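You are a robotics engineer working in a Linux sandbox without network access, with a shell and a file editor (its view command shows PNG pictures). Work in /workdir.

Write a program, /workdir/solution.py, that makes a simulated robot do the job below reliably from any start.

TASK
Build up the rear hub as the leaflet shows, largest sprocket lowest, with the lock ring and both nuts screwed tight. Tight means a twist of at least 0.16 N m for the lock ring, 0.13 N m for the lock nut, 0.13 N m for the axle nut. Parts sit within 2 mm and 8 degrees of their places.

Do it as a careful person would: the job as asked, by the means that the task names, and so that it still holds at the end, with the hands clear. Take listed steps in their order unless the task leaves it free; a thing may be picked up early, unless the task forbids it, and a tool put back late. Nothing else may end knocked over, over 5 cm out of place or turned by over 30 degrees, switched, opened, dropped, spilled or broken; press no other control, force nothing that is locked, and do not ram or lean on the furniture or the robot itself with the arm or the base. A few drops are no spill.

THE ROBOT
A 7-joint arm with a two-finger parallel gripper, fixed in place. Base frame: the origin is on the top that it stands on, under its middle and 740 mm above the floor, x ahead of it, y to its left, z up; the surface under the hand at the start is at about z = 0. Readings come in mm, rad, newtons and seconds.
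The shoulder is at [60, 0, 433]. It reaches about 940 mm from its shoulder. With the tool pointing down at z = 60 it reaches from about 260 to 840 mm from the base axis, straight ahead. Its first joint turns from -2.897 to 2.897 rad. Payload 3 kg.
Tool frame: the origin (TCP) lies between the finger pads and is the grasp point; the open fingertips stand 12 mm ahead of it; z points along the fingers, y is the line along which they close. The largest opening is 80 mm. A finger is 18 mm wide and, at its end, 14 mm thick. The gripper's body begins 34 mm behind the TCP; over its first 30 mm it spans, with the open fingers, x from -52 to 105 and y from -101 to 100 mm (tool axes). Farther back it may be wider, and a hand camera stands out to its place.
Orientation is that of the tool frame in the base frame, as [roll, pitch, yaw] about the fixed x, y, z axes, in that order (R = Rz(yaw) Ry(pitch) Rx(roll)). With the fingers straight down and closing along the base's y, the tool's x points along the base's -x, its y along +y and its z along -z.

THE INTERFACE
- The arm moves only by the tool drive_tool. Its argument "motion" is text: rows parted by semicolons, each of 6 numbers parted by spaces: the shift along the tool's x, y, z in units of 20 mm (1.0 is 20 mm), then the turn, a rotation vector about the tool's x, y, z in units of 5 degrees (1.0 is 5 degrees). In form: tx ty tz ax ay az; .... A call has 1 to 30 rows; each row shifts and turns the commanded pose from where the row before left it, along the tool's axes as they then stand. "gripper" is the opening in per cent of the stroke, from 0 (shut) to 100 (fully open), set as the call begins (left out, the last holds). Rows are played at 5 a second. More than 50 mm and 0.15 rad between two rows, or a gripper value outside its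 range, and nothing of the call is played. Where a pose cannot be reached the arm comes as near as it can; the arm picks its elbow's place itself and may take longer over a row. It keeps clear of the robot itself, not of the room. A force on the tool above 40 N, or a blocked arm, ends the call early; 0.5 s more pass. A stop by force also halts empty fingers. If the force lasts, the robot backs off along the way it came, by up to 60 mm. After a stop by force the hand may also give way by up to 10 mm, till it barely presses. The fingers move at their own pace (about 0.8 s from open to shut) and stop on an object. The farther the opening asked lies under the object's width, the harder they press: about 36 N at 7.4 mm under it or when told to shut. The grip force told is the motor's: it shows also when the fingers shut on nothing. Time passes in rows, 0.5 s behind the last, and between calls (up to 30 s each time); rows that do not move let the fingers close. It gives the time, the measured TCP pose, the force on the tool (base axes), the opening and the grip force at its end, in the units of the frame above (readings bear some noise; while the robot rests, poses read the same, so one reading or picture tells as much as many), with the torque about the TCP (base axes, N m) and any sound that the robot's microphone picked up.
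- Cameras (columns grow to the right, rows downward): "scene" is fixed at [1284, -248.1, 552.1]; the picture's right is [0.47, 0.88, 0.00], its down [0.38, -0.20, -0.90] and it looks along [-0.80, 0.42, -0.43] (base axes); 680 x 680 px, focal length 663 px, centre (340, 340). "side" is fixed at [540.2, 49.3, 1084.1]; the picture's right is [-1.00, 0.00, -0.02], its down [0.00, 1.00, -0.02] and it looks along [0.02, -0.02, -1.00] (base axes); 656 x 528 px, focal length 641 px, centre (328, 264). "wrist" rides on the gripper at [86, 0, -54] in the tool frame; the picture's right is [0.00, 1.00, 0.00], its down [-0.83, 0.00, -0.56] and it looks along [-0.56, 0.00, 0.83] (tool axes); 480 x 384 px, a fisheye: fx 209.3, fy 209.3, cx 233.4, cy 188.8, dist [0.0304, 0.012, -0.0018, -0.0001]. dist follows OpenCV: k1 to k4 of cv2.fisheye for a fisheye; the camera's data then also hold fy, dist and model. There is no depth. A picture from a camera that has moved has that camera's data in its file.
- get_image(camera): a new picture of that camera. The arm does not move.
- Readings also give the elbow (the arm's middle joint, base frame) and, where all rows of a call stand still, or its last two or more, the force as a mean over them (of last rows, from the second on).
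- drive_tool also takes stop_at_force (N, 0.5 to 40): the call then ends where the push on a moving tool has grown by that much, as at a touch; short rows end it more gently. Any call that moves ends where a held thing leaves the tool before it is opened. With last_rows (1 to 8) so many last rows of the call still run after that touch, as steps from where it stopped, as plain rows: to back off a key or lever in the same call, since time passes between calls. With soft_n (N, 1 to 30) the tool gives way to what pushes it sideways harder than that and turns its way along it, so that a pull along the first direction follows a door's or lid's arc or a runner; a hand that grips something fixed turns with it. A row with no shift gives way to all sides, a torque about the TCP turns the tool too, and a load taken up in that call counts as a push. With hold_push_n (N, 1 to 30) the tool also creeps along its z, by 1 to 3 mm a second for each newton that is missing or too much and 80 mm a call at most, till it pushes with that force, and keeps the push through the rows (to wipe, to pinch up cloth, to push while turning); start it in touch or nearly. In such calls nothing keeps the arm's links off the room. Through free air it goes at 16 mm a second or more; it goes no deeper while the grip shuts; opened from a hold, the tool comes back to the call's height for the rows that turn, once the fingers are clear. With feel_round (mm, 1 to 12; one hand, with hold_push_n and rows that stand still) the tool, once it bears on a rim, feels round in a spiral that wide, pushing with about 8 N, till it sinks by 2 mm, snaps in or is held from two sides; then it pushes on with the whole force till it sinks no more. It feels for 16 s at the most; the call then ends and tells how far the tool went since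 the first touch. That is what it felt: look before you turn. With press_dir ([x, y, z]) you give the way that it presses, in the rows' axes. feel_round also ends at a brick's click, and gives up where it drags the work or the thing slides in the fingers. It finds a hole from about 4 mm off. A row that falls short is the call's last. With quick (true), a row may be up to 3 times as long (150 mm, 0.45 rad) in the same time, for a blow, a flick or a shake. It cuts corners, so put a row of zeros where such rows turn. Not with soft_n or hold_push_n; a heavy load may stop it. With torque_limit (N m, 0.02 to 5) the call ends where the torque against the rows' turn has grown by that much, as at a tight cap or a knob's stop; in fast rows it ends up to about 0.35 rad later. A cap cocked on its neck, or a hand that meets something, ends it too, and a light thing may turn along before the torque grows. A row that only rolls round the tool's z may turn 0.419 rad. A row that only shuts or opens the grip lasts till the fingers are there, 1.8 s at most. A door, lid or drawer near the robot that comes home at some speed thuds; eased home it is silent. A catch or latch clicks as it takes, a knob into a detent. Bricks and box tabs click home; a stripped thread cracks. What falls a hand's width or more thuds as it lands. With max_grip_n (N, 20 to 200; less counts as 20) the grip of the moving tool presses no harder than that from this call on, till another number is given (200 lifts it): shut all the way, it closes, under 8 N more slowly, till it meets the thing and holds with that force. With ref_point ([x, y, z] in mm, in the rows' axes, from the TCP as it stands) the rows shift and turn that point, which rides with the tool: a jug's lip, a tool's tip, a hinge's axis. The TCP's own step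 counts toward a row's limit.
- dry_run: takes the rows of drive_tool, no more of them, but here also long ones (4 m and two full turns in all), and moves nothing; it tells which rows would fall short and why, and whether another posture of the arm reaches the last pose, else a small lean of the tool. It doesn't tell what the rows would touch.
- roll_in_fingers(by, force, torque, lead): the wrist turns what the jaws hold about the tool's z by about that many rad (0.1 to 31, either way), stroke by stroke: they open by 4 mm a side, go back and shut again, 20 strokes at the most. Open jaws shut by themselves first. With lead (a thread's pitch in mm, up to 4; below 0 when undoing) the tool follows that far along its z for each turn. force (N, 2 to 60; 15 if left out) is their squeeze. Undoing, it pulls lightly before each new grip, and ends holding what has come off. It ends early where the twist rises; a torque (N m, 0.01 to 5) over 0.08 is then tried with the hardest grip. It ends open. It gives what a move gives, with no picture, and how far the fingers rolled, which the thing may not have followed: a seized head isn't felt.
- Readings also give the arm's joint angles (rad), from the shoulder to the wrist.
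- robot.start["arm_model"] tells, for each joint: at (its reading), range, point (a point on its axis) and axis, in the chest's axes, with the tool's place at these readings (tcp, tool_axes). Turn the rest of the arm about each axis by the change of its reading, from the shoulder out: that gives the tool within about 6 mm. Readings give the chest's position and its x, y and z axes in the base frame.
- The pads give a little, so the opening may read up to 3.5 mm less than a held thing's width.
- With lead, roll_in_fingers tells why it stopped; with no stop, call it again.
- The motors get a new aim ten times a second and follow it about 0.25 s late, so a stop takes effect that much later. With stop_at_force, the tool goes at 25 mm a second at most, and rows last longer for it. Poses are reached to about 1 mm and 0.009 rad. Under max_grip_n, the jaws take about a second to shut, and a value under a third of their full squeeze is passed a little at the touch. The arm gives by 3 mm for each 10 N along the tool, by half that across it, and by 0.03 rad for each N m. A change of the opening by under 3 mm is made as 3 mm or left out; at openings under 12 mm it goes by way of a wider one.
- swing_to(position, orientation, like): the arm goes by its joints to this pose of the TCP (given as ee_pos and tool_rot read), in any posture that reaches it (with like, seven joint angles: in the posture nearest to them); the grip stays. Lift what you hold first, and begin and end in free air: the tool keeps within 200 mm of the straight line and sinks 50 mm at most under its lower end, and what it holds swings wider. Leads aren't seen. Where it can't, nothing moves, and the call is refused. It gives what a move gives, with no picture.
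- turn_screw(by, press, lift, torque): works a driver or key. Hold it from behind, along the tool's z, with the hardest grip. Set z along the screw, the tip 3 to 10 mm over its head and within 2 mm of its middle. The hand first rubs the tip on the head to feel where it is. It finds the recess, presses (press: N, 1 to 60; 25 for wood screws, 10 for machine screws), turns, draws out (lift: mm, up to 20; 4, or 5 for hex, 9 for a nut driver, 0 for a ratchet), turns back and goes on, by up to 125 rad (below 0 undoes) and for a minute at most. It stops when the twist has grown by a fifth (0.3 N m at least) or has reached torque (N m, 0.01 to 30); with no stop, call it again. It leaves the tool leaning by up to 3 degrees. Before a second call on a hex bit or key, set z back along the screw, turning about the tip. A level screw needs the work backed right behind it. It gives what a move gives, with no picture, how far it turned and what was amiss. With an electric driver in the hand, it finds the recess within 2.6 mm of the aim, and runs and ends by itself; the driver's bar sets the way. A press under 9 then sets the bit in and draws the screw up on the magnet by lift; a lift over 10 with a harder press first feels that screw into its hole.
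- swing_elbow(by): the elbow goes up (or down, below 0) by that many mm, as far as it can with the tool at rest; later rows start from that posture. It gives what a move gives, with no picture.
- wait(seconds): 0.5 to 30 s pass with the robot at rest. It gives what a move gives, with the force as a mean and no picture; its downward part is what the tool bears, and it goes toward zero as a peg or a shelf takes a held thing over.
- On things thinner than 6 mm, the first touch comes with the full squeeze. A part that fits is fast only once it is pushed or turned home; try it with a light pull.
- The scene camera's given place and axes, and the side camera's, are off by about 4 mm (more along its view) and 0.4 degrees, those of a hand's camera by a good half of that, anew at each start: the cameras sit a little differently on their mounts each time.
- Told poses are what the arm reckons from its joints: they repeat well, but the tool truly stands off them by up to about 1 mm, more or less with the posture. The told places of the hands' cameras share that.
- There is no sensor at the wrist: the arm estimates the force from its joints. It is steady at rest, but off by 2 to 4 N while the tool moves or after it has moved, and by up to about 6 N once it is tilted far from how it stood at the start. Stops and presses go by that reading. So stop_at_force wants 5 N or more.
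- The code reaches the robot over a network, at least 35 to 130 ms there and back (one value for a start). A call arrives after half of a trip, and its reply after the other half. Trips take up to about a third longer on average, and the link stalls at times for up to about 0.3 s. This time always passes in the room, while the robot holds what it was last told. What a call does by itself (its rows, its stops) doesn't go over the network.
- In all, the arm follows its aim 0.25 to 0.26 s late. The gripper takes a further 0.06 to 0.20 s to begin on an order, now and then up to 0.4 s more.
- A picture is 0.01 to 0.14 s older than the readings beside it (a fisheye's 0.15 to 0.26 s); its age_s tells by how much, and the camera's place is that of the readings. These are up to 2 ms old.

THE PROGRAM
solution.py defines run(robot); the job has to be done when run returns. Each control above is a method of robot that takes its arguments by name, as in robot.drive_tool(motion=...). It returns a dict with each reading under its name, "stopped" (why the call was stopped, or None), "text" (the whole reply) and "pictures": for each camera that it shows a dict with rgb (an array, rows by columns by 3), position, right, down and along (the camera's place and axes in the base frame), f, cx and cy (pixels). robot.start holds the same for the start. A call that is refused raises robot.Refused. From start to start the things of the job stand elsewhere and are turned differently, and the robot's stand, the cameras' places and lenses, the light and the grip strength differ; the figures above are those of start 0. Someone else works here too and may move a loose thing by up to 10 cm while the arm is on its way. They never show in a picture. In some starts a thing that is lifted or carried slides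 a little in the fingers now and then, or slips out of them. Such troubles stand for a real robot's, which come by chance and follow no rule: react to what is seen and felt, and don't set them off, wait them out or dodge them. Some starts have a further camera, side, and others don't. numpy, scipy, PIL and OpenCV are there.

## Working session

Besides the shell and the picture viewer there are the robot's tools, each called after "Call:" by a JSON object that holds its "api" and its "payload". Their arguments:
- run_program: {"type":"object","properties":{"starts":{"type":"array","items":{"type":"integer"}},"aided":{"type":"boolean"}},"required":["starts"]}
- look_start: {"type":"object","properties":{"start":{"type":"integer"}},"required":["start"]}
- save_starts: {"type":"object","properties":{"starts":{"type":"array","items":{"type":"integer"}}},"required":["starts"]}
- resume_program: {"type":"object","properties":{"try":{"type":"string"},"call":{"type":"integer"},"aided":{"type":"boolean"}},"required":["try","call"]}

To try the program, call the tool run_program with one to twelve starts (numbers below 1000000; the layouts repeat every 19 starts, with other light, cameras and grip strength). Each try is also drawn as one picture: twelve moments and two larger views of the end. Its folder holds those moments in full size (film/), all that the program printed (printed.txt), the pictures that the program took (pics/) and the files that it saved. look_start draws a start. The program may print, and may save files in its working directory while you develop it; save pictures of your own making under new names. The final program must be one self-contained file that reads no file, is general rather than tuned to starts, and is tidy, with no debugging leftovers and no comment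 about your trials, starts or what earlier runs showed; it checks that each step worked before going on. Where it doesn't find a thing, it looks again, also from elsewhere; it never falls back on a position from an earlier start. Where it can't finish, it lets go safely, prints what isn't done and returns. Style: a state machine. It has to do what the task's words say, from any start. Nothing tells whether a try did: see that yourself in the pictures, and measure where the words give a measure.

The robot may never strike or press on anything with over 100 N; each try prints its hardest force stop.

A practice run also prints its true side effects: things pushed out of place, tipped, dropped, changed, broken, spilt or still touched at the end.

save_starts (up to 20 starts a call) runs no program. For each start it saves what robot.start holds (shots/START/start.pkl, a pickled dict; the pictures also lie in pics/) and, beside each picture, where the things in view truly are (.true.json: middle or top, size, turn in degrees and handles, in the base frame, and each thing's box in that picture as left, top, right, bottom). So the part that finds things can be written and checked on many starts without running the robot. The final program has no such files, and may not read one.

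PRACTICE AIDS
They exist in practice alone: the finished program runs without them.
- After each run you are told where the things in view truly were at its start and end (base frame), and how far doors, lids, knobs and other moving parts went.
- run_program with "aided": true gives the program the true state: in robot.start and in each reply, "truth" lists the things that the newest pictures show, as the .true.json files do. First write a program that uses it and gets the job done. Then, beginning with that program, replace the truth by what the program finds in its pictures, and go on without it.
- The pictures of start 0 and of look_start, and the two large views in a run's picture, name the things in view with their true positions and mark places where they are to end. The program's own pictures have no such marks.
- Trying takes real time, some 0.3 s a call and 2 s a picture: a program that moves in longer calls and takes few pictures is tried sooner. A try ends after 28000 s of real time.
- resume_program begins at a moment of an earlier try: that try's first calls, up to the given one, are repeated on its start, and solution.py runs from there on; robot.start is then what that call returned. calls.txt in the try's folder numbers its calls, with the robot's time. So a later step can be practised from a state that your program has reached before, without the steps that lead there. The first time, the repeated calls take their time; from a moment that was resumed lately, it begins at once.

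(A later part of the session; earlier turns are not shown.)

Call:
{"api": "run_program", "payload": {"starts": [100,101,102,103,104,105,106,107,108,109,110,111], "aided": true}}

```text
start 100: the program ran to its end; ended at 1689 s after 720 calls; force stops 0; side effects: none; picture: runs/029_start100/film.png
truly, at the start (base frame, mm): spoke guard middle [343.0, -654.0, 71.0], turned 135.0 degrees; twenty-eight tooth sprocket middle [400.0, -640.0, 67.0], turned 135.0 degrees; sprocket spacer middle [154.0, -440.0, 27.0], turned 135.0 degrees; twenty-four tooth sprocket middle [387.0, -561.0, 59.0], turned 135.0 degrees; sprocket spacer middle [101.0, -387.0, 27.0], turned 135.0 degrees; twenty-one tooth sprocket middle [475.0, -592.0, 53.0], turned 135.0 degrees; sprocket spacer middle [48.0, -334.0, 27.0], turned 135.0 degrees; eighteen tooth sprocket middle [434.0, -500.0, 47.0], turned 135.0 degrees; sprocket spacer middle [207.0, -387.0, 27.0], turned 135.0 degrees; sixteen tooth sprocket middle [523.0, -544.0, 43.0], turned 135.0 degrees; sprocket spacer middle [154.0, -334.0, 27.0], turned 135.0 degrees; fourteen tooth sprocket middle [481.0, -452.0, 39.0], turned 135.0 degrees; sprocket spacer middle [101.0, -281.0, 27.0], turned 135.0 degrees; twelve tooth sprocket middle [552.0, -502.0, 35.0], turned 135.0 degrees; dust seal middle [209.0, -279.0, 13.0], turned 135.0 degrees; axle sleeve middle [429.0, -336.0, 6.0], turned -129.0 degrees
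truly, at the end (base frame, mm): spoke guard middle [286.0, -463.0, 128.0], turned -64.0 degrees; twenty-eight tooth sprocket middle [286.0, -463.0, 130.0], turned -64.0 degrees; sprocket spacer middle [286.0, -463.0, 132.0], turned 115.0 degrees; twenty-four tooth sprocket middle [286.0, -463.0, 135.0], turned -64.0 degrees; sprocket spacer middle [286.0, -463.0, 137.0], turned 135.0 degrees; twenty-one tooth sprocket middle [286.0, -463.0, 140.0], turned -65.0 degrees; sprocket spacer middle [286.0, -463.0, 142.0], turned 129.0 degrees; eighteen tooth sprocket middle [286.0, -463.0, 145.0], turned 135.0 degrees; sprocket spacer middle [286.0, -463.0, 147.0], turned 136.0 degrees; sixteen tooth sprocket middle [286.0, -463.0, 150.0], turned 136.0 degrees; sprocket spacer middle [286.0, -463.0, 152.0], turned 135.0 degrees; fourteen tooth sprocket middle [286.0, -463.0, 154.0], turned 176.0 degrees; sprocket spacer middle [286.0, -463.0, 157.0], turned 136.0 degrees; twelve tooth sprocket middle [286.0, -463.0, 159.0], turned 175.0 degrees; dust seal middle [286.0, -463.0, 173.0], turned 31.0 degrees; axle sleeve middle [286.0, -463.0, 182.0], turned 128.0 degrees
The hub is built up.
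stack 20 real 3782

start 101: the program ran to its end; ended at 1750 s after 732 calls; force stops 0; side effects: none; picture: runs/029_start101/film.png
truly, at the start (base frame, mm): spoke guard middle [655.0, -220.0, 71.0], turned -180.0 degrees; twenty-eight tooth sprocket middle [685.0, -170.0, 67.0], turned -180.0 degrees; sprocket spacer middle [370.0, -203.0, 27.0], turned -180.0 degrees; twenty-four tooth sprocket middle [620.0, -123.0, 59.0], turned -180.0 degrees; sprocket spacer middle [295.0, -203.0, 27.0], turned -180.0 degrees; twenty-one tooth sprocket middle [705.0, -83.0, 53.0], turned -180.0 degrees; sprocket spacer middle [220.0, -203.0, 27.0], turned -180.0 degrees; eighteen tooth sprocket middle [610.0, -47.0, 47.0], turned -180.0 degrees; sprocket spacer middle [370.0, -128.0, 27.0], turned -180.0 degrees; sixteen tooth sprocket middle [705.0, -15.0, 43.0], turned 180.0 degrees; sprocket spacer middle [295.0, -128.0, 27.0], turned -180.0 degrees; fourteen tooth sprocket middle [610.0, 20.0, 39.0], turned -180.0 degrees; sprocket spacer middle [220.0, -128.0, 27.0], turned -180.0 degrees; twelve tooth sprocket middle [695.0, 35.0, 35.0], turned -180.0 degrees; dust seal middle [403.0, 42.0, 13.0], turned 92.0 degrees; axle sleeve middle [168.0, -230.0, 8.0], turned -92.0 degrees
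truly, at the end (base frame, mm): spoke guard middle [480.0, -125.0, 128.0], turned -21.0 degrees; twenty-eight tooth sprocket middle [480.0, -125.0, 130.0], turned -21.0 degrees; sprocket spacer middle [480.0, -125.0, 132.0], turned 179.0 degrees; twenty-four tooth sprocket middle [480.0, -125.0, 135.0], turned -21.0 degrees; sprocket spacer middle [480.0, -125.0, 137.0], turned 179.0 degrees; twenty-one tooth sprocket middle [480.0, -125.0, 140.0], turned -20.0 degrees; sprocket spacer middle [480.0, -125.0, 142.0], turned 178.0 degrees; eighteen tooth sprocket middle [480.0, -125.0, 145.0], turned -141.0 degrees; sprocket spacer middle [481.0, -125.0, 147.0], turned 179.0 degrees; sixteen tooth sprocket middle [480.0, -125.0, 149.0], turned 179.0 degrees; sprocket spacer middle [480.0, -125.0, 152.0], turned 179.0 degrees; fourteen tooth sprocket middle [481.0, -125.0, 154.0], turned -141.0 degrees; sprocket spacer middle [480.0, -125.0, 157.0], turned 179.0 degrees; twelve tooth sprocket middle [480.0, -125.0, 159.0], turned -142.0 degrees; dust seal middle [480.0, -126.0, 173.0], turned 0.0 degrees; axle sleeve middle [480.0, -125.0, 182.0], turned -133.0 degrees
The hub is built up.
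stack 20 real 3768

start 102: the program ran to its end; ended at 2093 s after 882 calls; force stops 0; side effects: none; picture: runs/029_start102/film.png
truly, at the start (base frame, mm): spoke guard middle [379.0, -619.0, 71.0], turned 135.0 degrees; twenty-eight tooth sprocket middle [435.0, -604.0, 67.0], turned 135.0 degrees; sprocket spacer middle [189.0, -405.0, 27.0], turned 135.0 degrees; twenty-four tooth sprocket middle [422.0, -525.0, 59.0], turned 135.0 degrees; sprocket spacer middle [136.0, -352.0, 27.0], turned 135.0 degrees; twenty-one tooth sprocket middle [511.0, -557.0, 53.0], turned 135.0 degrees; sprocket spacer middle [83.0, -299.0, 27.0], turned 135.0 degrees; eighteen tooth sprocket middle [469.0, -464.0, 47.0], turned 135.0 degrees; sprocket spacer middle [242.0, -352.0, 27.0], turned 135.0 degrees; sixteen tooth sprocket middle [559.0, -509.0, 43.0], turned 135.0 degrees; sprocket spacer middle [189.0, -299.0, 27.0], turned 135.0 degrees; fourteen tooth sprocket middle [516.0, -417.0, 39.0], turned 135.0 degrees; sprocket spacer middle [136.0, -246.0, 27.0], turned 135.0 degrees; twelve tooth sprocket middle [587.0, -466.0, 35.0], turned 135.0 degrees; dust seal middle [70.0, -213.0, 4.0], turned -148.0 degrees; axle sleeve middle [476.0, -363.0, 15.0], turned 23.0 degrees
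truly, at the end (base frame, mm): spoke guard middle [322.0, -428.0, 128.0], turned -72.0 degrees; twenty-eight tooth sprocket middle [322.0, -428.0, 130.0], turned -66.0 degrees; sprocket spacer middle [322.0, -428.0, 132.0], turned 134.0 degrees; twenty-four tooth sprocket middle [322.0, -428.0, 135.0], turned -65.0 degrees; sprocket spacer middle [322.0, -428.0, 137.0], turned 134.0 degrees; twenty-one tooth sprocket middle [322.0, -428.0, 140.0], turned -64.0 degrees; sprocket spacer middle [322.0, -428.0, 142.0], turned 135.0 degrees; eighteen tooth sprocket middle [322.0, -428.0, 145.0], turned 175.0 degrees; sprocket spacer middle [322.0, -428.0, 147.0], turned 135.0 degrees; sixteen tooth sprocket middle [322.0, -428.0, 150.0], turned 135.0 degrees; sprocket spacer middle [322.0, -428.0, 152.0], turned 135.0 degrees; fourteen tooth sprocket middle [322.0, -428.0, 154.0], turned 175.0 degrees; sprocket spacer middle [322.0, -428.0, 157.0], turned 135.0 degrees; twelve tooth sprocket middle [322.0, -428.0, 159.0], turned 175.0 degrees; dust seal middle [322.0, -428.0, 173.0], turned 17.0 degrees; axle sleeve middle [322.0, -428.0, 182.0], turned -102.0 degrees
The hub is built up.
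stack 20 real 4163

start 103: the program ran to its end; ended at 1040 s after 500 calls; force stops 0; side effects: hub cog14 is still touched; picture: runs/029_start103/film.png
truly, at the start (base frame, mm): spoke guard middle [414.0, -583.0, 71.0], turned 135.0 degrees; twenty-eight tooth sprocket middle [470.0, -569.0, 67.0], turned 135.0 degrees; sprocket spacer middle [224.0, -370.0, 27.0], turned 135.0 degrees; twenty-four tooth sprocket middle [457.0, -490.0, 59.0], turned 135.0 degrees; sprocket spacer middle [171.0, -317.0, 27.0], turned 135.0 degrees; twenty-one tooth sprocket middle [546.0, -522.0, 53.0], turned 135.0 degrees; sprocket spacer middle [118.0, -264.0, 27.0], turned 135.0 degrees; eighteen tooth sprocket middle [504.0, -429.0, 47.0], turned 135.0 degrees; sprocket spacer middle [277.0, -317.0, 27.0], turned 135.0 degrees; sixteen tooth sprocket middle [594.0, -474.0, 43.0], turned 135.0 degrees; sprocket spacer middle [224.0, -264.0, 27.0], turned 135.0 degrees; fourteen tooth sprocket middle [552.0, -382.0, 39.0], turned 135.0 degrees; sprocket spacer middle [171.0, -211.0, 27.0], turned 135.0 degrees; twelve tooth sprocket middle [622.0, -431.0, 35.0], turned 135.0 degrees; dust seal middle [406.0, -182.0, 11.0], turned -130.0 degrees; axle sleeve middle [451.0, -223.0, 9.0], turned 134.0 degrees
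truly, at the end (base frame, mm): spoke guard middle [357.0, -392.0, 128.0], turned -6.0 degrees; twenty-eight tooth sprocket middle [357.0, -392.0, 130.0], turned -66.0 degrees; sprocket spacer middle [357.0, -392.0, 132.0], turned 134.0 degrees; twenty-four tooth sprocket middle [357.0, -392.0, 135.0], turned -65.0 degrees; sprocket spacer middle [357.0, -392.0, 137.0], turned 133.0 degrees; twenty-one tooth sprocket middle [357.0, -393.0, 140.0], turned -26.0 degrees; sprocket spacer middle [357.0, -393.0, 142.0], turned 135.0 degrees; eighteen tooth sprocket middle [357.0, -392.0, 145.0], turned 175.0 degrees; sprocket spacer middle [357.0, -392.0, 147.0], turned 135.0 degrees; sixteen tooth sprocket middle [357.0, -392.0, 150.0], turned 135.0 degrees; sprocket spacer middle [357.0, -393.0, 152.0], turned 136.0 degrees; fourteen tooth sprocket middle [279.0, -531.0, 268.0], turned 159.0 degrees; sprocket spacer middle [171.0, -211.0, 27.0], turned 135.0 degrees; twelve tooth sprocket middle [622.0, -431.0, 35.0], turned 135.0 degrees; dust seal middle [406.0, -181.0, 11.0], turned -130.0 degrees; axle sleeve middle [451.0, -223.0, 9.0], turned 134.0 degrees
TypeError: can't multiply sequence by non-int of type 'numpy.bool'
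stack 11 real 2210

start 104: the program ran to its end; ended at 1777 s after 769 calls; force stops 0; side effects: none; picture: runs/029_start104/film.png
truly, at the start (base frame, mm): spoke guard middle [345.0, 170.0, 71.0], turned 0.0 degrees; twenty-eight tooth sprocket middle [315.0, 120.0, 67.0], turned 0.0 degrees; sprocket spacer middle [630.0, 153.0, 27.0], turned 0.0 degrees; twenty-four tooth sprocket middle [380.0, 73.0, 59.0], turned 0.0 degrees; sprocket spacer middle [705.0, 153.0, 27.0], turned 0.0 degrees; twenty-one tooth sprocket middle [295.0, 33.0, 53.0], turned 0.0 degrees; sprocket spacer middle [780.0, 153.0, 27.0], turned 0.0 degrees; eighteen tooth sprocket middle [390.0, -3.0, 47.0], turned 0.0 degrees; sprocket spacer middle [630.0, 78.0, 27.0], turned 0.0 degrees; sixteen tooth sprocket middle [295.0, -35.0, 43.0], turned 0.0 degrees; sprocket spacer middle [705.0, 78.0, 27.0], turned 0.0 degrees; fourteen tooth sprocket middle [390.0, -70.0, 39.0], turned 0.0 degrees; sprocket spacer middle [780.0, 78.0, 27.0], turned 0.0 degrees; twelve tooth sprocket middle [305.0, -85.0, 35.0], turned 0.0 degrees; dust seal middle [550.0, -112.0, 10.0], turned -27.0 degrees; axle sleeve middle [798.0, -103.0, 15.0], turned 88.0 degrees
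truly, at the end (base frame, mm): spoke guard middle [520.0, 74.0, 128.0], turned 38.0 degrees; twenty-eight tooth sprocket middle [520.0, 75.0, 130.0], turned 39.0 degrees; sprocket spacer middle [520.0, 74.0, 132.0], turned -1.0 degrees; twenty-four tooth sprocket middle [520.0, 74.0, 135.0], turned 79.0 degrees; sprocket spacer middle [520.0, 74.0, 137.0], turned 2.0 degrees; twenty-one tooth sprocket middle [520.0, 74.0, 140.0], turned 80.0 degrees; sprocket spacer middle [520.0, 75.0, 142.0], turned -1.0 degrees; eighteen tooth sprocket middle [520.0, 75.0, 145.0], turned 0.0 degrees; sprocket spacer middle [520.0, 74.0, 147.0], turned 0.0 degrees; sixteen tooth sprocket middle [520.0, 75.0, 149.0], turned 0.0 degrees; sprocket spacer middle [520.0, 74.0, 152.0], turned 0.0 degrees; fourteen tooth sprocket middle [520.0, 75.0, 154.0], turned 39.0 degrees; sprocket spacer middle [520.0, 75.0, 157.0], turned 0.0 degrees; twelve tooth sprocket middle [520.0, 75.0, 159.0], turned 39.0 degrees; dust seal middle [520.0, 75.0, 173.0], turned 56.0 degrees; axle sleeve middle [520.0, 74.0, 182.0], turned 179.0 degrees
The hub is built up.
stack 20 real 3769

start 105: the program ran to its end; ended at 1817 s after 758 calls; force stops 0; side effects: none; picture: runs/029_start105/film.png
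truly, at the start (base frame, mm): spoke guard middle [654.0, 343.0, 71.0], turned -135.0 degrees; twenty-eight tooth sprocket middle [640.0, 399.0, 67.0], turned -135.0 degrees; sprocket spacer middle [441.0, 153.0, 27.0], turned -135.0 degrees; twenty-four tooth sprocket middle [561.0, 387.0, 59.0], turned -135.0 degrees; sprocket spacer middle [388.0, 100.0, 27.0], turned -135.0 degrees; twenty-one tooth sprocket middle [593.0, 475.0, 53.0], turned -135.0 degrees; sprocket spacer middle [334.0, 47.0, 27.0], turned -135.0 degrees; eighteen tooth sprocket middle [500.0, 433.0, 47.0], turned -135.0 degrees; sprocket spacer middle [388.0, 206.0, 27.0], turned -135.0 degrees; sixteen tooth sprocket middle [545.0, 523.0, 43.0], turned -135.0 degrees; sprocket spacer middle [334.0, 153.0, 27.0], turned -135.0 degrees; fourteen tooth sprocket middle [453.0, 481.0, 39.0], turned -135.0 degrees; sprocket spacer middle [281.0, 100.0, 27.0], turned -135.0 degrees; twelve tooth sprocket middle [502.0, 551.0, 35.0], turned -135.0 degrees; dust seal middle [302.0, 211.0, 13.0], turned -54.0 degrees; axle sleeve middle [267.0, 310.0, 15.0], turned -134.0 degrees
truly, at the end (base frame, mm): spoke guard middle [464.0, 286.0, 128.0], turned 24.0 degrees; twenty-eight tooth sprocket middle [464.0, 286.0, 130.0], turned 24.0 degrees; sprocket spacer middle [464.0, 286.0, 132.0], turned -136.0 degrees; twenty-four tooth sprocket middle [464.0, 286.0, 135.0], turned 24.0 degrees; sprocket spacer middle [464.0, 286.0, 137.0], turned -136.0 degrees; twenty-one tooth sprocket middle [463.0, 286.0, 140.0], turned 24.0 degrees; sprocket spacer middle [463.0, 286.0, 142.0], turned -136.0 degrees; eighteen tooth sprocket middle [463.0, 286.0, 145.0], turned -96.0 degrees; sprocket spacer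 middle [463.0, 286.0, 147.0], turned -136.0 degrees; sixteen tooth sprocket middle [463.0, 286.0, 149.0], turned -96.0 degrees; sprocket spacer middle [463.0, 286.0, 152.0], turned -136.0 degrees; fourteen tooth sprocket middle [463.0, 286.0, 154.0], turned -96.0 degrees; sprocket spacer middle [463.0, 286.0, 157.0], turned -135.0 degrees; twelve tooth sprocket middle [463.0, 286.0, 159.0], turned -95.0 degrees; dust seal middle [464.0, 286.0, 173.0], turned -130.0 degrees; axle sleeve middle [464.0, 287.0, 182.0], turned 151.0 degrees
The hub is built up.
stack 20 real 3914

start 106: the program ran to its end; ended at 1966 s after 740 calls; force stops 0; side effects: none; picture: runs/029_start106/film.png
truly, at the start (base frame, mm): spoke guard middle [654.0, 343.0, 71.0], turned -135.0 degrees; twenty-eight tooth sprocket middle [640.0, 399.0, 67.0], turned -135.0 degrees; sprocket spacer middle [441.0, 153.0, 27.0], turned -135.0 degrees; twenty-four tooth sprocket middle [561.0, 387.0, 59.0], turned -135.0 degrees; sprocket spacer middle [388.0, 100.0, 27.0], turned -135.0 degrees; twenty-one tooth sprocket middle [593.0, 475.0, 53.0], turned -135.0 degrees; sprocket spacer middle [334.0, 47.0, 27.0], turned -135.0 degrees; eighteen tooth sprocket middle [500.0, 433.0, 47.0], turned -135.0 degrees; sprocket spacer middle [388.0, 206.0, 27.0], turned -135.0 degrees; sixteen tooth sprocket middle [545.0, 523.0, 43.0], turned -135.0 degrees; sprocket spacer middle [334.0, 153.0, 27.0], turned -135.0 degrees; fourteen tooth sprocket middle [453.0, 481.0, 39.0], turned -135.0 degrees; sprocket spacer middle [281.0, 100.0, 27.0], turned -135.0 degrees; twelve tooth sprocket middle [502.0, 551.0, 35.0], turned -135.0 degrees; dust seal middle [329.0, 233.0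, 13.0], turned -48.0 degrees; axle sleeve middle [388.0, 399.0, 15.0], turned -125.0 degrees
truly, at the end (base frame, mm): spoke guard middle [464.0, 286.0, 128.0], turned 25.0 degrees; twenty-eight tooth sprocket middle [464.0, 286.0, 130.0], turned 24.0 degrees; sprocket spacer middle [464.0, 285.0, 132.0], turned -138.0 degrees; twenty-four tooth sprocket middle [464.0, 286.0, 135.0], turned 24.0 degrees; sprocket spacer middle [464.0, 285.0, 137.0], turned -136.0 degrees; twenty-one tooth sprocket middle [464.0, 286.0, 140.0], turned 24.0 degrees; sprocket spacer middle [464.0, 285.0, 142.0], turned -136.0 degrees; eighteen tooth sprocket middle [464.0, 286.0, 145.0], turned -96.0 degrees; sprocket spacer middle [464.0, 285.0, 147.0], turned -136.0 degrees; sixteen tooth sprocket middle [464.0, 286.0, 150.0], turned -96.0 degrees; sprocket spacer middle [464.0, 286.0, 152.0], turned -136.0 degrees; fourteen tooth sprocket middle [464.0, 286.0, 154.0], turned -96.0 degrees; sprocket spacer middle [464.0, 286.0, 157.0], turned -136.0 degrees; twelve tooth sprocket middle [464.0, 286.0, 159.0], turned -96.0 degrees; dust seal middle [464.0, 286.0, 173.0], turned 26.0 degrees; axle sleeve middle [464.0, 285.0, 182.0], turned -50.0 degrees
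The hub is built up.
stack 20 real 4617

start 107: the program ran to its end; ended at 1990 s after 852 calls; force stops 0; side effects: none; picture: runs/029_start107/film.png
truly, at the start (base frame, mm): spoke guard middle [705.0, -120.0, 71.0], turned -180.0 degrees; twenty-eight tooth sprocket middle [735.0, -70.0, 67.0], turned -180.0 degrees; sprocket spacer middle [420.0, -103.0, 27.0], turned -180.0 degrees; twenty-four tooth sprocket middle [670.0, -23.0, 59.0], turned -180.0 degrees; sprocket spacer middle [345.0, -103.0, 27.0], turned -180.0 degrees; twenty-one tooth sprocket middle [755.0, 17.0, 53.0], turned -180.0 degrees; sprocket spacer middle [270.0, -103.0, 27.0], turned -180.0 degrees; eighteen tooth sprocket middle [660.0, 53.0, 47.0], turned -180.0 degrees; sprocket spacer middle [420.0, -28.0, 27.0], turned -180.0 degrees; sixteen tooth sprocket middle [755.0, 85.0, 43.0], turned 180.0 degrees; sprocket spacer middle [345.0, -28.0, 27.0], turned -180.0 degrees; fourteen tooth sprocket middle [660.0, 120.0, 39.0], turned -180.0 degrees; sprocket spacer middle [270.0, -28.0, 27.0], turned -180.0 degrees; twelve tooth sprocket middle [745.0, 135.0, 35.0], turned -180.0 degrees; dust seal middle [441.0, 70.0, 13.0], turned 169.0 degrees; axle sleeve middle [191.0, 113.0, 6.0], turned 63.0 degrees
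truly, at the end (base frame, mm): spoke guard middle [530.0, -25.0, 128.0], turned 150.0 degrees; twenty-eight tooth sprocket middle [530.0, -25.0, 130.0], turned -21.0 degrees; sprocket spacer middle [530.0, -25.0, 132.0], turned 158.0 degrees; twenty-four tooth sprocket middle [530.0, -25.0, 135.0], turned -140.0 degrees; sprocket spacer middle [530.0, -25.0, 137.0], turned -177.0 degrees; twenty-one tooth sprocket middle [530.0, -25.0, 140.0], turned -21.0 degrees; sprocket spacer middle [530.0, -25.0, 142.0], turned 177.0 degrees; eighteen tooth sprocket middle [530.0, -25.0, 145.0], turned -141.0 degrees; sprocket spacer middle [530.0, -25.0, 147.0], turned 179.0 degrees; sixteen tooth sprocket middle [530.0, -25.0, 150.0], turned -141.0 degrees; sprocket spacer middle [530.0, -25.0, 152.0], turned 179.0 degrees; fourteen tooth sprocket middle [530.0, -25.0, 154.0], turned -141.0 degrees; sprocket spacer middle [530.0, -25.0, 157.0], turned -173.0 degrees; twelve tooth sprocket middle [530.0, -25.0, 159.0], turned -141.0 degrees; dust seal middle [531.0, -25.0, 173.0], turned 73.0 degrees; axle sleeve middle [530.0, -25.0, 182.0], turned 155.0 degrees
The hub is built up.
stack 20 real 3849

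start 108: the program ran to its end; ended at 1687 s after 735 calls; force stops 0; side effects: none; picture: runs/029_start108/film.png
truly, at the start (base frame, mm): spoke guard middle [343.0, -654.0, 71.0], turned 135.0 degrees; twenty-eight tooth sprocket middle [400.0, -640.0, 67.0], turned 135.0 degrees; sprocket spacer middle [154.0, -440.0, 27.0], turned 135.0 degrees; twenty-four tooth sprocket middle [387.0, -561.0, 59.0], turned 135.0 degrees; sprocket spacer middle [101.0, -387.0, 27.0], turned 135.0 degrees; twenty-one tooth sprocket middle [475.0, -592.0, 53.0], turned 135.0 degrees; sprocket spacer middle [48.0, -334.0, 27.0], turned 135.0 degrees; eighteen tooth sprocket middle [434.0, -500.0, 47.0], turned 135.0 degrees; sprocket spacer middle [207.0, -387.0, 27.0], turned 135.0 degrees; sixteen tooth sprocket middle [523.0, -544.0, 43.0], turned 135.0 degrees; sprocket spacer middle [154.0, -334.0, 27.0], turned 135.0 degrees; fourteen tooth sprocket middle [481.0, -452.0, 39.0], turned 135.0 degrees; sprocket spacer middle [101.0, -281.0, 27.0], turned 135.0 degrees; twelve tooth sprocket middle [552.0, -502.0, 35.0], turned 135.0 degrees; dust seal middle [393.0, -321.0, 13.0], turned 82.0 degrees; axle sleeve middle [374.0, -275.0, 8.0], turned 133.0 degrees
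truly, at the end (base frame, mm): spoke guard middle [287.0, -463.0, 128.0], turned -66.0 degrees; twenty-eight tooth sprocket middle [287.0, -463.0, 130.0], turned -66.0 degrees; sprocket spacer middle [286.0, -463.0, 132.0], turned 134.0 degrees; twenty-four tooth sprocket middle [287.0, -463.0, 135.0], turned -66.0 degrees; sprocket spacer middle [287.0, -463.0, 137.0], turned 134.0 degrees; twenty-one tooth sprocket middle [287.0, -463.0, 140.0], turned -66.0 degrees; sprocket spacer middle [286.0, -463.0, 142.0], turned 133.0 degrees; eighteen tooth sprocket middle [287.0, -463.0, 145.0], turned 134.0 degrees; sprocket spacer middle [287.0, -463.0, 147.0], turned 134.0 degrees; sixteen tooth sprocket middle [287.0, -463.0, 149.0], turned 134.0 degrees; sprocket spacer middle [287.0, -463.0, 152.0], turned 134.0 degrees; fourteen tooth sprocket middle [287.0, -463.0, 154.0], turned 135.0 degrees; sprocket spacer middle [286.0, -463.0, 157.0], turned 134.0 degrees; twelve tooth sprocket middle [287.0, -463.0, 159.0], turned 134.0 degrees; dust seal middle [286.0, -463.0, 173.0], turned -176.0 degrees; axle sleeve middle [287.0, -463.0, 182.0], turned 63.0 degrees
The hub is built up.
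stack 20 real 3484

start 109: the program ran to its end; ended at 1717 s after 745 calls; force stops 0; side effects: none; picture: runs/029_start109/film.png
truly, at the start (base frame, mm): spoke guard middle [345.0, 170.0, 71.0], turned 0.0 degrees; twenty-eight tooth sprocket middle [315.0, 120.0, 67.0], turned 0.0 degrees; sprocket spacer middle [630.0, 153.0, 27.0], turned 0.0 degrees; twenty-four tooth sprocket middle [380.0, 73.0, 59.0], turned 0.0 degrees; sprocket spacer middle [705.0, 153.0, 27.0], turned 0.0 degrees; twenty-one tooth sprocket middle [295.0, 33.0, 53.0], turned 0.0 degrees; sprocket spacer middle [780.0, 153.0, 27.0], turned 0.0 degrees; eighteen tooth sprocket middle [390.0, -3.0, 47.0], turned 0.0 degrees; sprocket spacer middle [630.0, 78.0, 27.0], turned 0.0 degrees; sixteen tooth sprocket middle [295.0, -35.0, 43.0], turned 0.0 degrees; sprocket spacer middle [705.0, 78.0, 27.0], turned 0.0 degrees; fourteen tooth sprocket middle [390.0, -70.0, 39.0], turned 0.0 degrees; sprocket spacer middle [780.0, 78.0, 27.0], turned 0.0 degrees; twelve tooth sprocket middle [305.0, -85.0, 35.0], turned 0.0 degrees; dust seal middle [705.0, 0.0, 13.0], turned 0.0 degrees; axle sleeve middle [733.0, 40.0, 15.0], turned -22.0 degrees
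truly, at the end (base frame, mm): spoke guard middle [520.0, 74.0, 128.0], turned 41.0 degrees; twenty-eight tooth sprocket middle [520.0, 74.0, 130.0], turned 40.0 degrees; sprocket spacer middle [520.0, 74.0, 132.0], turned 0.0 degrees; twenty-four tooth sprocket middle [520.0, 74.0, 135.0], turned 80.0 degrees; sprocket spacer middle [520.0, 74.0, 137.0], turned 1.0 degrees; twenty-one tooth sprocket middle [520.0, 74.0, 140.0], turned 80.0 degrees; sprocket spacer middle [520.0, 75.0, 142.0], turned 2.0 degrees; eighteen tooth sprocket middle [520.0, 74.0, 145.0], turned 40.0 degrees; sprocket spacer middle [520.0, 75.0, 147.0], turned -1.0 degrees; sixteen tooth sprocket middle [520.0, 75.0, 150.0], turned -1.0 degrees; sprocket spacer middle [520.0, 74.0, 152.0], turned 0.0 degrees; fourteen tooth sprocket middle [520.0, 75.0, 154.0], turned 40.0 degrees; sprocket spacer middle [520.0, 74.0, 157.0], turned 0.0 degrees; twelve tooth sprocket middle [520.0, 74.0, 159.0], turned 40.0 degrees; dust seal middle [520.0, 75.0, 173.0], turned -89.0 degrees; axle sleeve middle [520.0, 74.0, 182.0], turned -111.0 degrees
The hub is built up.
stack 20 real 3868

start 110: the program ran to its end; ended at 387 s after 186 calls; force stops 3, the hardest at 54 N; side effects: hub base tipped; picture: runs/029_start110/film.png
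truly, at the start (base frame, mm): spoke guard middle [345.0, 170.0, 71.0], turned 0.0 degrees; twenty-eight tooth sprocket middle [315.0, 120.0, 67.0], turned 0.0 degrees; sprocket spacer middle [630.0, 153.0, 27.0], turned 0.0 degrees; twenty-four tooth sprocket middle [380.0, 73.0, 59.0], turned 0.0 degrees; sprocket spacer middle [705.0, 153.0, 27.0], turned 0.0 degrees; twenty-one tooth sprocket middle [295.0, 33.0, 53.0], turned 0.0 degrees; sprocket spacer middle [780.0, 153.0, 27.0], turned 0.0 degrees; eighteen tooth sprocket middle [390.0, -3.0, 47.0], turned 0.0 degrees; sprocket spacer middle [630.0, 78.0, 27.0], turned 0.0 degrees; sixteen tooth sprocket middle [295.0, -35.0, 43.0], turned 0.0 degrees; sprocket spacer middle [705.0, 78.0, 27.0], turned 0.0 degrees; fourteen tooth sprocket middle [390.0, -70.0, 39.0], turned 0.0 degrees; sprocket spacer middle [780.0, 78.0, 27.0], turned 0.0 degrees; twelve tooth sprocket middle [305.0, -85.0, 35.0], turned 0.0 degrees; dust seal middle [863.0, 189.0, 4.0], turned 3.0 degrees; axle sleeve middle [697.0, 48.0, 15.0], turned -121.0 degrees
truly, at the end (base frame, mm): spoke guard middle [442.0, -102.0, 71.0], turned -45.0 degrees; twenty-eight tooth sprocket middle [312.0, 116.0, 67.0], turned 0.0 degrees; sprocket spacer middle [627.0, 151.0, 27.0], turned -1.0 degrees; twenty-four tooth sprocket middle [377.0, 69.0, 59.0], turned 0.0 degrees; sprocket spacer middle [702.0, 150.0, 27.0], turned 0.0 degrees; twenty-one tooth sprocket middle [292.0, 30.0, 53.0], turned 0.0 degrees; sprocket spacer middle [777.0, 150.0, 27.0], turned 0.0 degrees; eighteen tooth sprocket middle [387.0, -7.0, 47.0], turned 0.0 degrees; sprocket spacer middle [627.0, 75.0, 27.0], turned 0.0 degrees; sixteen tooth sprocket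 middle [292.0, -38.0, 43.0], turned 0.0 degrees; sprocket spacer middle [702.0, 75.0, 27.0], turned 0.0 degrees; fourteen tooth sprocket middle [381.0, -74.0, 42.0], turned -1.0 degrees; sprocket spacer middle [777.0, 75.0, 27.0], turned 0.0 degrees; twelve tooth sprocket middle [302.0, -88.0, 35.0], turned 0.0 degrees; dust seal middle [863.0, 189.0, 4.0], turned 3.0 degrees; axle sleeve middle [694.0, 45.0, 15.0], turned -121.0 degrees
Not fitted: spoke guard, 28 tooth sprocket, spacer 1, 24 tooth sprocket, spacer 2, 21 tooth sprocket, spacer 3, 18 tooth sprocket, spacer 4, 16 tooth sprocket, spacer 5, 14 tooth sprocket, spacer 6, 12 tooth sprocket, lock ring, dust seal, axle sleeve, lock nut, washer, axle nut (the spoke guard is nowhere to be seen).
stack 0 real 776

start 111: the program ran to its end; ended at 1615 s after 697 calls; force stops 0; side effects: none; picture: runs/029_start111/film.png
truly, at the start (base frame, mm): spoke guard middle [343.0, -654.0, 71.0], turned 135.0 degrees; twenty-eight tooth sprocket middle [400.0, -640.0, 67.0], turned 135.0 degrees; sprocket spacer middle [154.0, -440.0, 27.0], turned 135.0 degrees; twenty-four tooth sprocket middle [387.0, -561.0, 59.0], turned 135.0 degrees; sprocket spacer middle [101.0, -387.0, 27.0], turned 135.0 degrees; twenty-one tooth sprocket middle [475.0, -592.0, 53.0], turned 135.0 degrees; sprocket spacer middle [48.0, -334.0, 27.0], turned 135.0 degrees; eighteen tooth sprocket middle [434.0, -500.0, 47.0], turned 135.0 degrees; sprocket spacer middle [207.0, -387.0, 27.0], turned 135.0 degrees; sixteen tooth sprocket middle [523.0, -544.0, 43.0], turned 135.0 degrees; sprocket spacer middle [154.0, -334.0, 27.0], turned 135.0 degrees; fourteen tooth sprocket middle [481.0, -452.0,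 39.0], turned 135.0 degrees; sprocket spacer middle [101.0, -281.0, 27.0], turned 135.0 degrees; twelve tooth sprocket middle [552.0, -502.0, 35.0], turned 135.0 degrees; dust seal middle [416.0, -330.0, 10.0], turned 146.0 degrees; axle sleeve middle [45.0, -237.0, 6.0], turned -46.0 degrees
truly, at the end (base frame, mm): spoke guard middle [286.0, -462.0, 128.0], turned -65.0 degrees; twenty-eight tooth sprocket middle [286.0, -463.0, 130.0], turned -66.0 degrees; sprocket spacer middle [286.0, -463.0, 132.0], turned 135.0 degrees; twenty-four tooth sprocket middle [286.0, -463.0, 135.0], turned -66.0 degrees; sprocket spacer middle [286.0, -463.0, 137.0], turned 134.0 degrees; twenty-one tooth sprocket middle [286.0, -463.0, 140.0], turned -66.0 degrees; sprocket spacer middle [286.0, -463.0, 142.0], turned 136.0 degrees; eighteen tooth sprocket middle [286.0, -463.0, 145.0], turned 174.0 degrees; sprocket spacer middle [286.0, -463.0, 147.0], turned 134.0 degrees; sixteen tooth sprocket middle [286.0, -463.0, 149.0], turned 135.0 degrees; sprocket spacer middle [286.0, -463.0, 152.0], turned 135.0 degrees; fourteen tooth sprocket middle [286.0, -463.0, 154.0], turned 175.0 degrees; sprocket spacer middle [286.0, -463.0, 157.0], turned 134.0 degrees; twelve tooth sprocket middle [286.0, -463.0, 159.0], turned 175.0 degrees; dust seal middle [286.0, -463.0, 173.0], turned 3.0 degrees; axle sleeve middle [286.0, -463.0, 182.0], turned -179.0 degrees
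The hub is built up.
stack 20 real 3674
```

```bash
cd /workdir; python dev/flow.py 029 | cut -c1-420
```

```text
# 029_start100
  18 tooth : tc [c242 SLIP] sd (0.37 z47 t90) tc tr
  lock nut: tu TS UP [c617 the arm was stopped: stopped] on sc
# 029_start101
# 029_start102
  16 tooth : tc [c302 SLIP] sd (0.49 z43 t90) tc tr
  lock ring: s scan s tu [c514 SLIP] s tu on sc
  lock nut: tu TS UP [c761 the arm was stopped: stopped] on sc
# 029_start103
  21 tooth : pp tp [c216 does not go on] SLOT sd (0.42 z54 t90) pp tp
  14 tooth : tc tr [c437 is not in the hand] tr [c444 is not in the hand] SLOT [c448 is not in the hand] tr [c455 is not in the hand] tr [c462 is not in the hand] SLOT [c466 is not in the hand] tr [c473 is not in the hand] tr [c480 is not in the hand] SLOT [c484 is not in the hand] tr [c491 is not in the hand] tr [c498 is not in the hand] CRASH
# 029_start104
# 029_start105
  21 tooth : pp [c178 SLIP] sd (0.39 z53 t90) pp tp
# 029_start106
# 029_start107
  spoke gua: pp tp [c27 SLIP] sd (0.88 z10 t0) TF touch UP sd (0.87 z29 t0) TF  SLOT sd (0.65 z71 t90) pp tp
  spacer 1: ts [c176 no free way for the arm] TF  tr
# 029_start108
# 029_start109
# 029_start110
  spoke gua: pp tp [c46 SLIP] sd (0.16 z32 t16) sd (0.34 z72 t85) sd (0.23 z72 t43) sd (0.11 z70 t65) sd (0.13 z0 t2) sd (0.20 z75 t84) sd (0.12 z20 t24) sd (0.10 z-1 t16) sd (0.10 z8 t36) sd [c133 is nowhere to be seen] sd [c138 is nowhere to be seen] sd [c143 is nowhere to be seen] sd [c148 is nowhere to be seen] sd [c153 is nowhere to be seen] sd [c158 is nowhere to be seen] sd [c163 is nowhere to be seen] sd [c16
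# 029_start111
```

```bash
cd /workdir && sed -n 22,62p runs/029_start110/log.txt | cut -c1-200
```

```text
  33.6 c23 settle [-0.47  0.07  0.14] 0.17 
  35.4 c24 settle [ 0.93 -0.03 -0.46] 0.29 
  37.2 c25 settle [-0.37  0.27  0.74] 0.18 
  39.0 c26 settle [ 0.33 -0.73 -0.46] 0.18 
  40.4 c27 gripped 1.40 43.50 [-0.48 -0.57 55.52] 
  42.0 c28 == thread_plate spoke guard real 79 cpu 12 
  55.6 c35   pic 11 wrist TRUE-guess [0.02 1.42 0.89] z 223 yaw 40 (guess 39.9) tilt 0 db [ 0.11 -0.29  0.09] 
  56.9 c37   pic 12 wrist TRUE-guess [-0.58  1.22  0.89] z 223 yaw 40 (guess 39.9) tilt 0 db [-0.29  0.01  0.19] 
  56.9 c37 hub x[-0.75 -1.56  0.03  0.2 ] err[0.05 0.13 0.11 0.17] score 0.46 sup 562  #5
  59.2 c39   pic 13 wrist TRUE-guess [0.47 0.7  0.2 ] z 169 yaw 40 (guess 40.0) tilt 0 db [ 0.19 -0.05 -0.59] 
  59.2 c39 hub x[ 0.22  0.84 -0.04  0.06] err[0.04 0.1  0.09 0.14] score 0.42 sup 762  #6
  61.8 c40 settle [0.36 0.14 0.24] 0.23 
  63.6 c41 settle [-0.54  0.04 -0.16] 0.23 
  65.4 c42 settle [ 0.46 -0.26  0.34] 0.59 
  67.3 c43 settle [-0.34  0.14  0.34] 0.46 
  69.9 c44    -> False [ -0.24  -0.29 149.25] low 150 [-1.7, -3.4, 4.3] 
  70.9 c46     drive_tool stopped in row 4: the held thing left the tool; the commanded pose is now the measured one []  
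  71.9 c46 TROUBLE the arm was stopped: stopped in row 4: the held thing left the tool; the commanded pose is now the measured one 
  71.9 c46 == recover spoke guard real 118 cpu 16 
  78.6 c51   pic 14 wrist TRUE-guess [-0.64  0.71 10.04] z 138 yaw 40 (guess 0.1) tilt 12 db [ 0.07 -0.16  0.08] 
  78.6 c51 overview 0.22 [-0.03  0.55  0.  ] 
  78.6 c51 MOVED 0.28 [-761.27 -430.81   -0.  ] [0. 0. 0.] 
  78.6 c51 == locate spoke guard real 133 cpu 24 
  78.6 c51 == search_disc spoke guard real 133 cpu 24 
  89.0 c53   pic 15 wrist TRUE-guess [760.64 431.52  10.  ] z 138 yaw 40 (guess -0.5) tilt 12 db [ 0.21 -0.05  0.13] 
  93.8 c55   pic 16 wrist TRUE-guess [760.64 431.52  10.  ] z 138 yaw 40 (guess -0.5) tilt 12 db [ 0.17 -0.18 -0.1 ] 
  96.0 c57   pic 17 wrist TRUE-guess [760.64 431.52  10.  ] z 138 yaw 40 (guess -0.5) tilt 12 db [ 0.03 -0.48 -0.1 ] 
  96.0 c57 fit spoke guard 0.17 x[-0.48 -0.23 -0.11 -9.22  3.95 -0.  ] err[0.57 1.39 1.43 0.73 0.97 1.49] score 0.17 sup 63 of 21 [0.17 0.17 0.11 0.11]  #7
  96.0 c57 fit spoke guard 0.16 x[-0.09 -0.04  0.06 -0.58  0.37  0.31] err[0.44 0.77 0.62 0.62 0.82 1.19] score 0.16 sup 70 of 3 [0.16 0.16]  #8
  96.0 c57 disc at 0.16 [-133.95  329.3    32.03] tilt 16.30 
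  96.0 c57 == search_disc spoke guard real 184 cpu 40 
 112.3 c59   pic 18 wrist TRUE-guess [760.64 431.52  10.  ] z 138 yaw 40 (guess -0.5) tilt 12 db [ 0.2  -0.18  0.12] 
 115.8 c61     drive_tool stopped in row 2: the force on the tool passed its limit at 43 N (the readings are from after the stop); the commanded pose is now the measured one []  
 116.9 c62     drive_tool stopped in row 4: the force on the tool passed its limit at 54 N (the readings are from after the stop); the commanded pose is now the measured one []  
 119.3 c63     drive_tool stopped in row 5: the force on the tool passed its limit at 46 N (the readings are from after the stop); the commanded pose is now the measured one []  
 121.2 c63 fit spoke guard 0.34 x[ 0.94  0.34  3.3   4.64 -0.8   0.23] err[2.39 2.45 0.26 0.2  0.28 2.94] score 0.34 sup 102 of 21 [0.34 0.34 0.18 0.17]  #9
 121.2 c63 fit spoke guard 0.34 x[ 0.09  0.16 -0.    0.02  0.01  0.14] err[1.   1.   0.15 0.17 0.25 2.  ] score 0.34 sup 119 of 3 [0.33 0.33]  #10
 121.2 c63 disc at 0.34 [-173.99   91.69   71.57] tilt 94.71 
 121.2 c63 == search_disc spoke guard real 229 cpu 48 
 132.1 c65   pic 19 wrist TRUE-guess [755.64 431.52   0.  ] z 128 yaw 36 (guess -0.5) tilt 0 db [0.11 0.05 0.42] 
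 136.9 c67   pic 20 wrist TRUE-guess [755.64 431.52   0.  ] z 128 yaw 36 (guess -0.5) tilt 0 db [-0.08 -0.06  0.08] 
```

View /workdir/runs/029_start110/film.png

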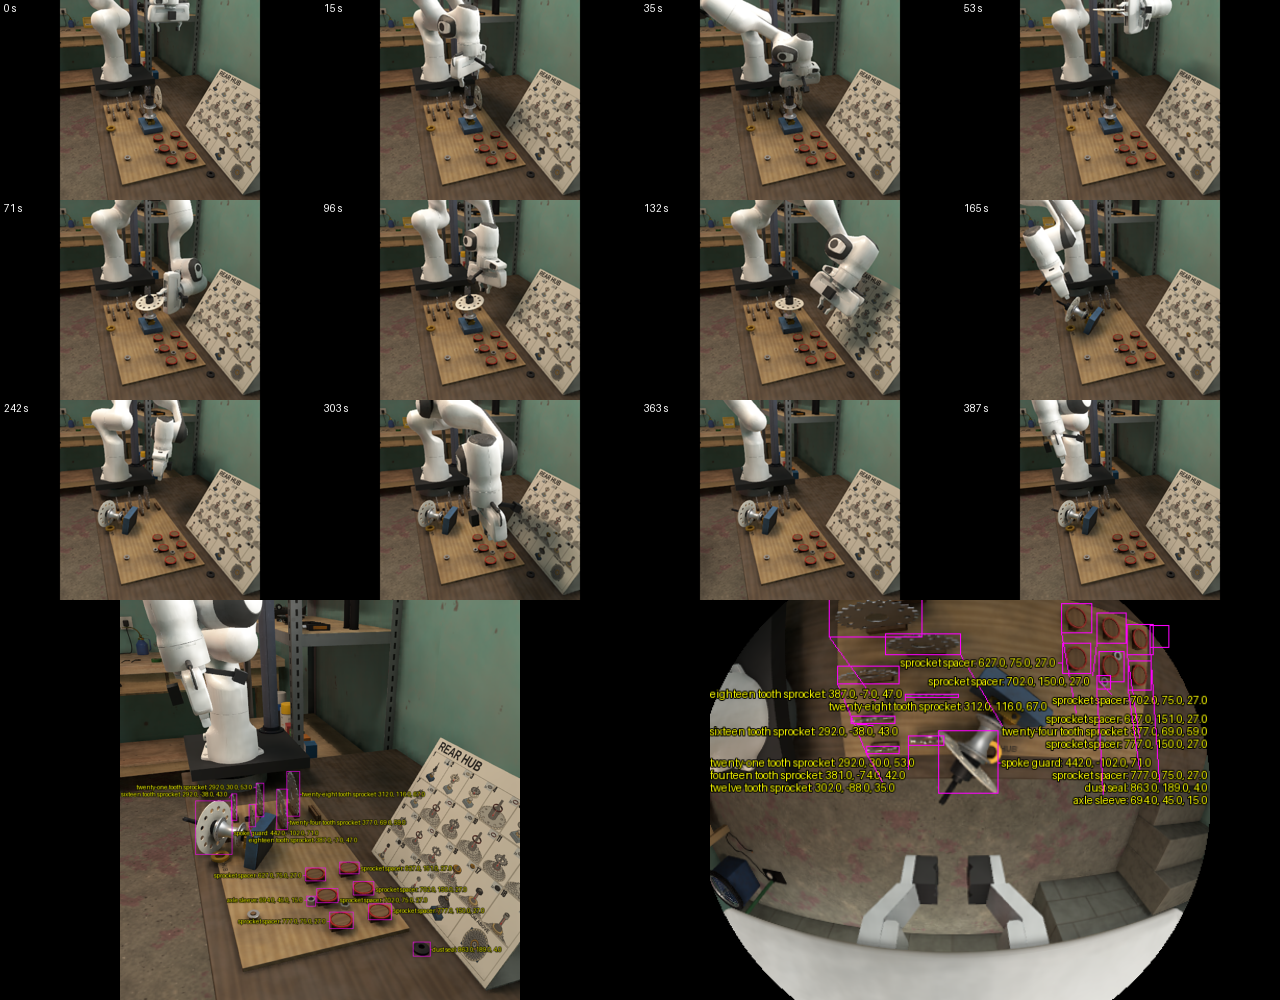

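```bash
cd /workdir && grep -n -E " c4(2[0-9]|3[0-9]|4[0-8]) " runs/029_start103/log.txt | cut -c1-230 | sed -n 1,40p
```

```text
392: 723.9 c423   pic 77 wrist TRUE-guess [-0.25 -1.66 -0.17] z 39 yaw 135 (guess 135.2) tilt 90 db [-0.42 -0.06 -0.42] 
393: 723.9 c423 fit 14 tooth sprocket 0.55 x[-0.89  0.38  0.31 -0.77 -0.09 -0.17] err[0.06 0.14 0.24 0.52 0.41 0.19] score 0.55 sup 225 of 1 []  #92
394: 725.9 c424 settle [-0.41  0.08 -0.02] 0.13 
395: 727.6 c425 settle [ 0.49 -0.62 -0.72] 0.13 
396: 729.4 c426 settle [-0.21  0.68  0.58] 0.35 
397: 731.1 c427 settle [-0.11 -0.32 -0.22] 0.13 
398: 732.6 c428 gripped 59.20 29.40 [-5.   -0.09  2.94] 
399: 734.0 c429 == thread_ring 14 tooth sprocket real 1119 cpu 151 
400: 743.1 c435   pic 78 wrist TRUE-guess [ 2.98  9.61 -1.79] z 221 yaw 177 (guess 175.0) tilt 1 db [-0.08 -0.08 -0.37] 
401: 744.2 c437   pic 79 wrist TRUE-guess [ 2.38  9.31 -1.59] z 220 yaw 177 (guess 175.0) tilt 1 db [-0.11 -0.07 -0.17] 
402: 744.2 c437 fit 14 tooth sprocket 0.11 x[-0.79  0.24  0.87 -1.53  2.8  -1.47] err[0.08 0.08 0.32 1.14 1.06 0.2 ] score 0.11 sup 120 of 7 [0.1  0.09 0.09 0.08]  #93
403: 744.2 c437 fit 14 tooth sprocket 0.14 x[-0.6  -7.95 -1.69 -4.76 -5.16 -1.08] err[0.13 0.34 0.27 0.3  0.34 0.22] score 0.17 sup 175 of 63 [0.13 0.11 0.11 0.11]  #94
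404: 744.2 c437 held 0.14 [-3.37 -4.11 -6.18] [ 34.53  -3.3  -27.37] 
405: 744.2 c437 TROUBLE the 14 tooth sprocket is not in the hand 
406: 744.2 c437 == recover 14 tooth sprocket real 1229 cpu 177 
407: 774.3 c443   pic 80 wrist TRUE-guess [ 2.41  4.57 -9.13] z 269 yaw 159 (guess 157.3) tilt 51 db [-0.11  0.24 -0.53] 
408: 774.3 c443 overview 0.48 [1.75 0.79 0.  ] 
409: 774.3 c443 == carry 14 tooth sprocket real 1249 cpu 178 
410: 774.3 c443 == thread_ring 14 tooth sprocket real 1249 cpu 178 
411: 774.3 c444   pic 81 wrist TRUE-guess [ 2.41  4.57 -9.13] z 269 yaw 159 (guess 157.3) tilt 51 db [-0.11  0.24 -0.53] 
412: 774.3 c444 fit 14 tooth sprocket 0.06 x[-0.36  0.13 -0.36  2.06 -0.79  0.71] err[0.13 0.14 0.54 1.57 1.53 0.35] score 0.07 sup 36 of 7 [0.06 0.05 0.04 0.04]  #95
413: 774.3 c444 fit 14 tooth sprocket 0.12 x[-3.14 -4.59  2.68  1.48 -3.39  1.82] err[0.11 0.39 0.38 0.54 0.5  0.34] score 0.14 sup 75 of 63 [0.12 0.1  0.1  0.09]  #96
414: 774.3 c444 held 0.12 [-3.28 -5.22 -0.27] [ 30.65 -10.36   0.97] 
415: 774.3 c444 TROUBLE the 14 tooth sprocket is not in the hand 
416: 774.3 c444 == recover 14 tooth sprocket real 1369 cpu 198 
417: 796.9 c447   pic 82 wrist TRUE-guess [ 2.41  4.57 -9.13] z 269 yaw 159 (guess 157.3) tilt 51 db [-0.21  0.24 -0.53] 
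418: 796.9 c447 overview 0.47 [1.79 0.79 0.  ] 
419: 796.9 c447 == carry 14 tooth sprocket real 1385 cpu 199 
420: 796.9 c447 == stand_in_slot 14 tooth sprocket real 1385 cpu 199 
421: 796.9 c448   pic 83 wrist TRUE-guess [ 2.41  4.57 -9.13] z 269 yaw 159 (guess 157.3) tilt 51 db [-0.11  0.24 -0.53] 
422: 796.9 c448 fit 14 tooth sprocket 0.08 x[ 0.32  0.92  0.05 -0.1   0.16  4.01] err[0.15 0.13 0.52 1.86 1.67 0.34] score 0.08 sup 40 of 7 [0.07 0.06 0.06 0.05]  #97
423: 796.9 c448 fit 14 tooth sprocket 0.15 x[ -2.2  -10.07  -0.22  -9.39   2.53   3.33] err[0.13 0.33 0.28 0.6  0.53 0.38] score 0.18 sup 95 of 63 [0.1  0.1  0.1  0.09]  #98
424: 796.9 c448 held 0.15 [-1.64 -7.58 -6.79] [29.37 -7.38  3.26] 
425: 796.9 c448 TROUBLE the 14 tooth sprocket is not in the hand 
426: 796.9 c448 == recover 14 tooth sprocket real 1495 cpu 219 
```

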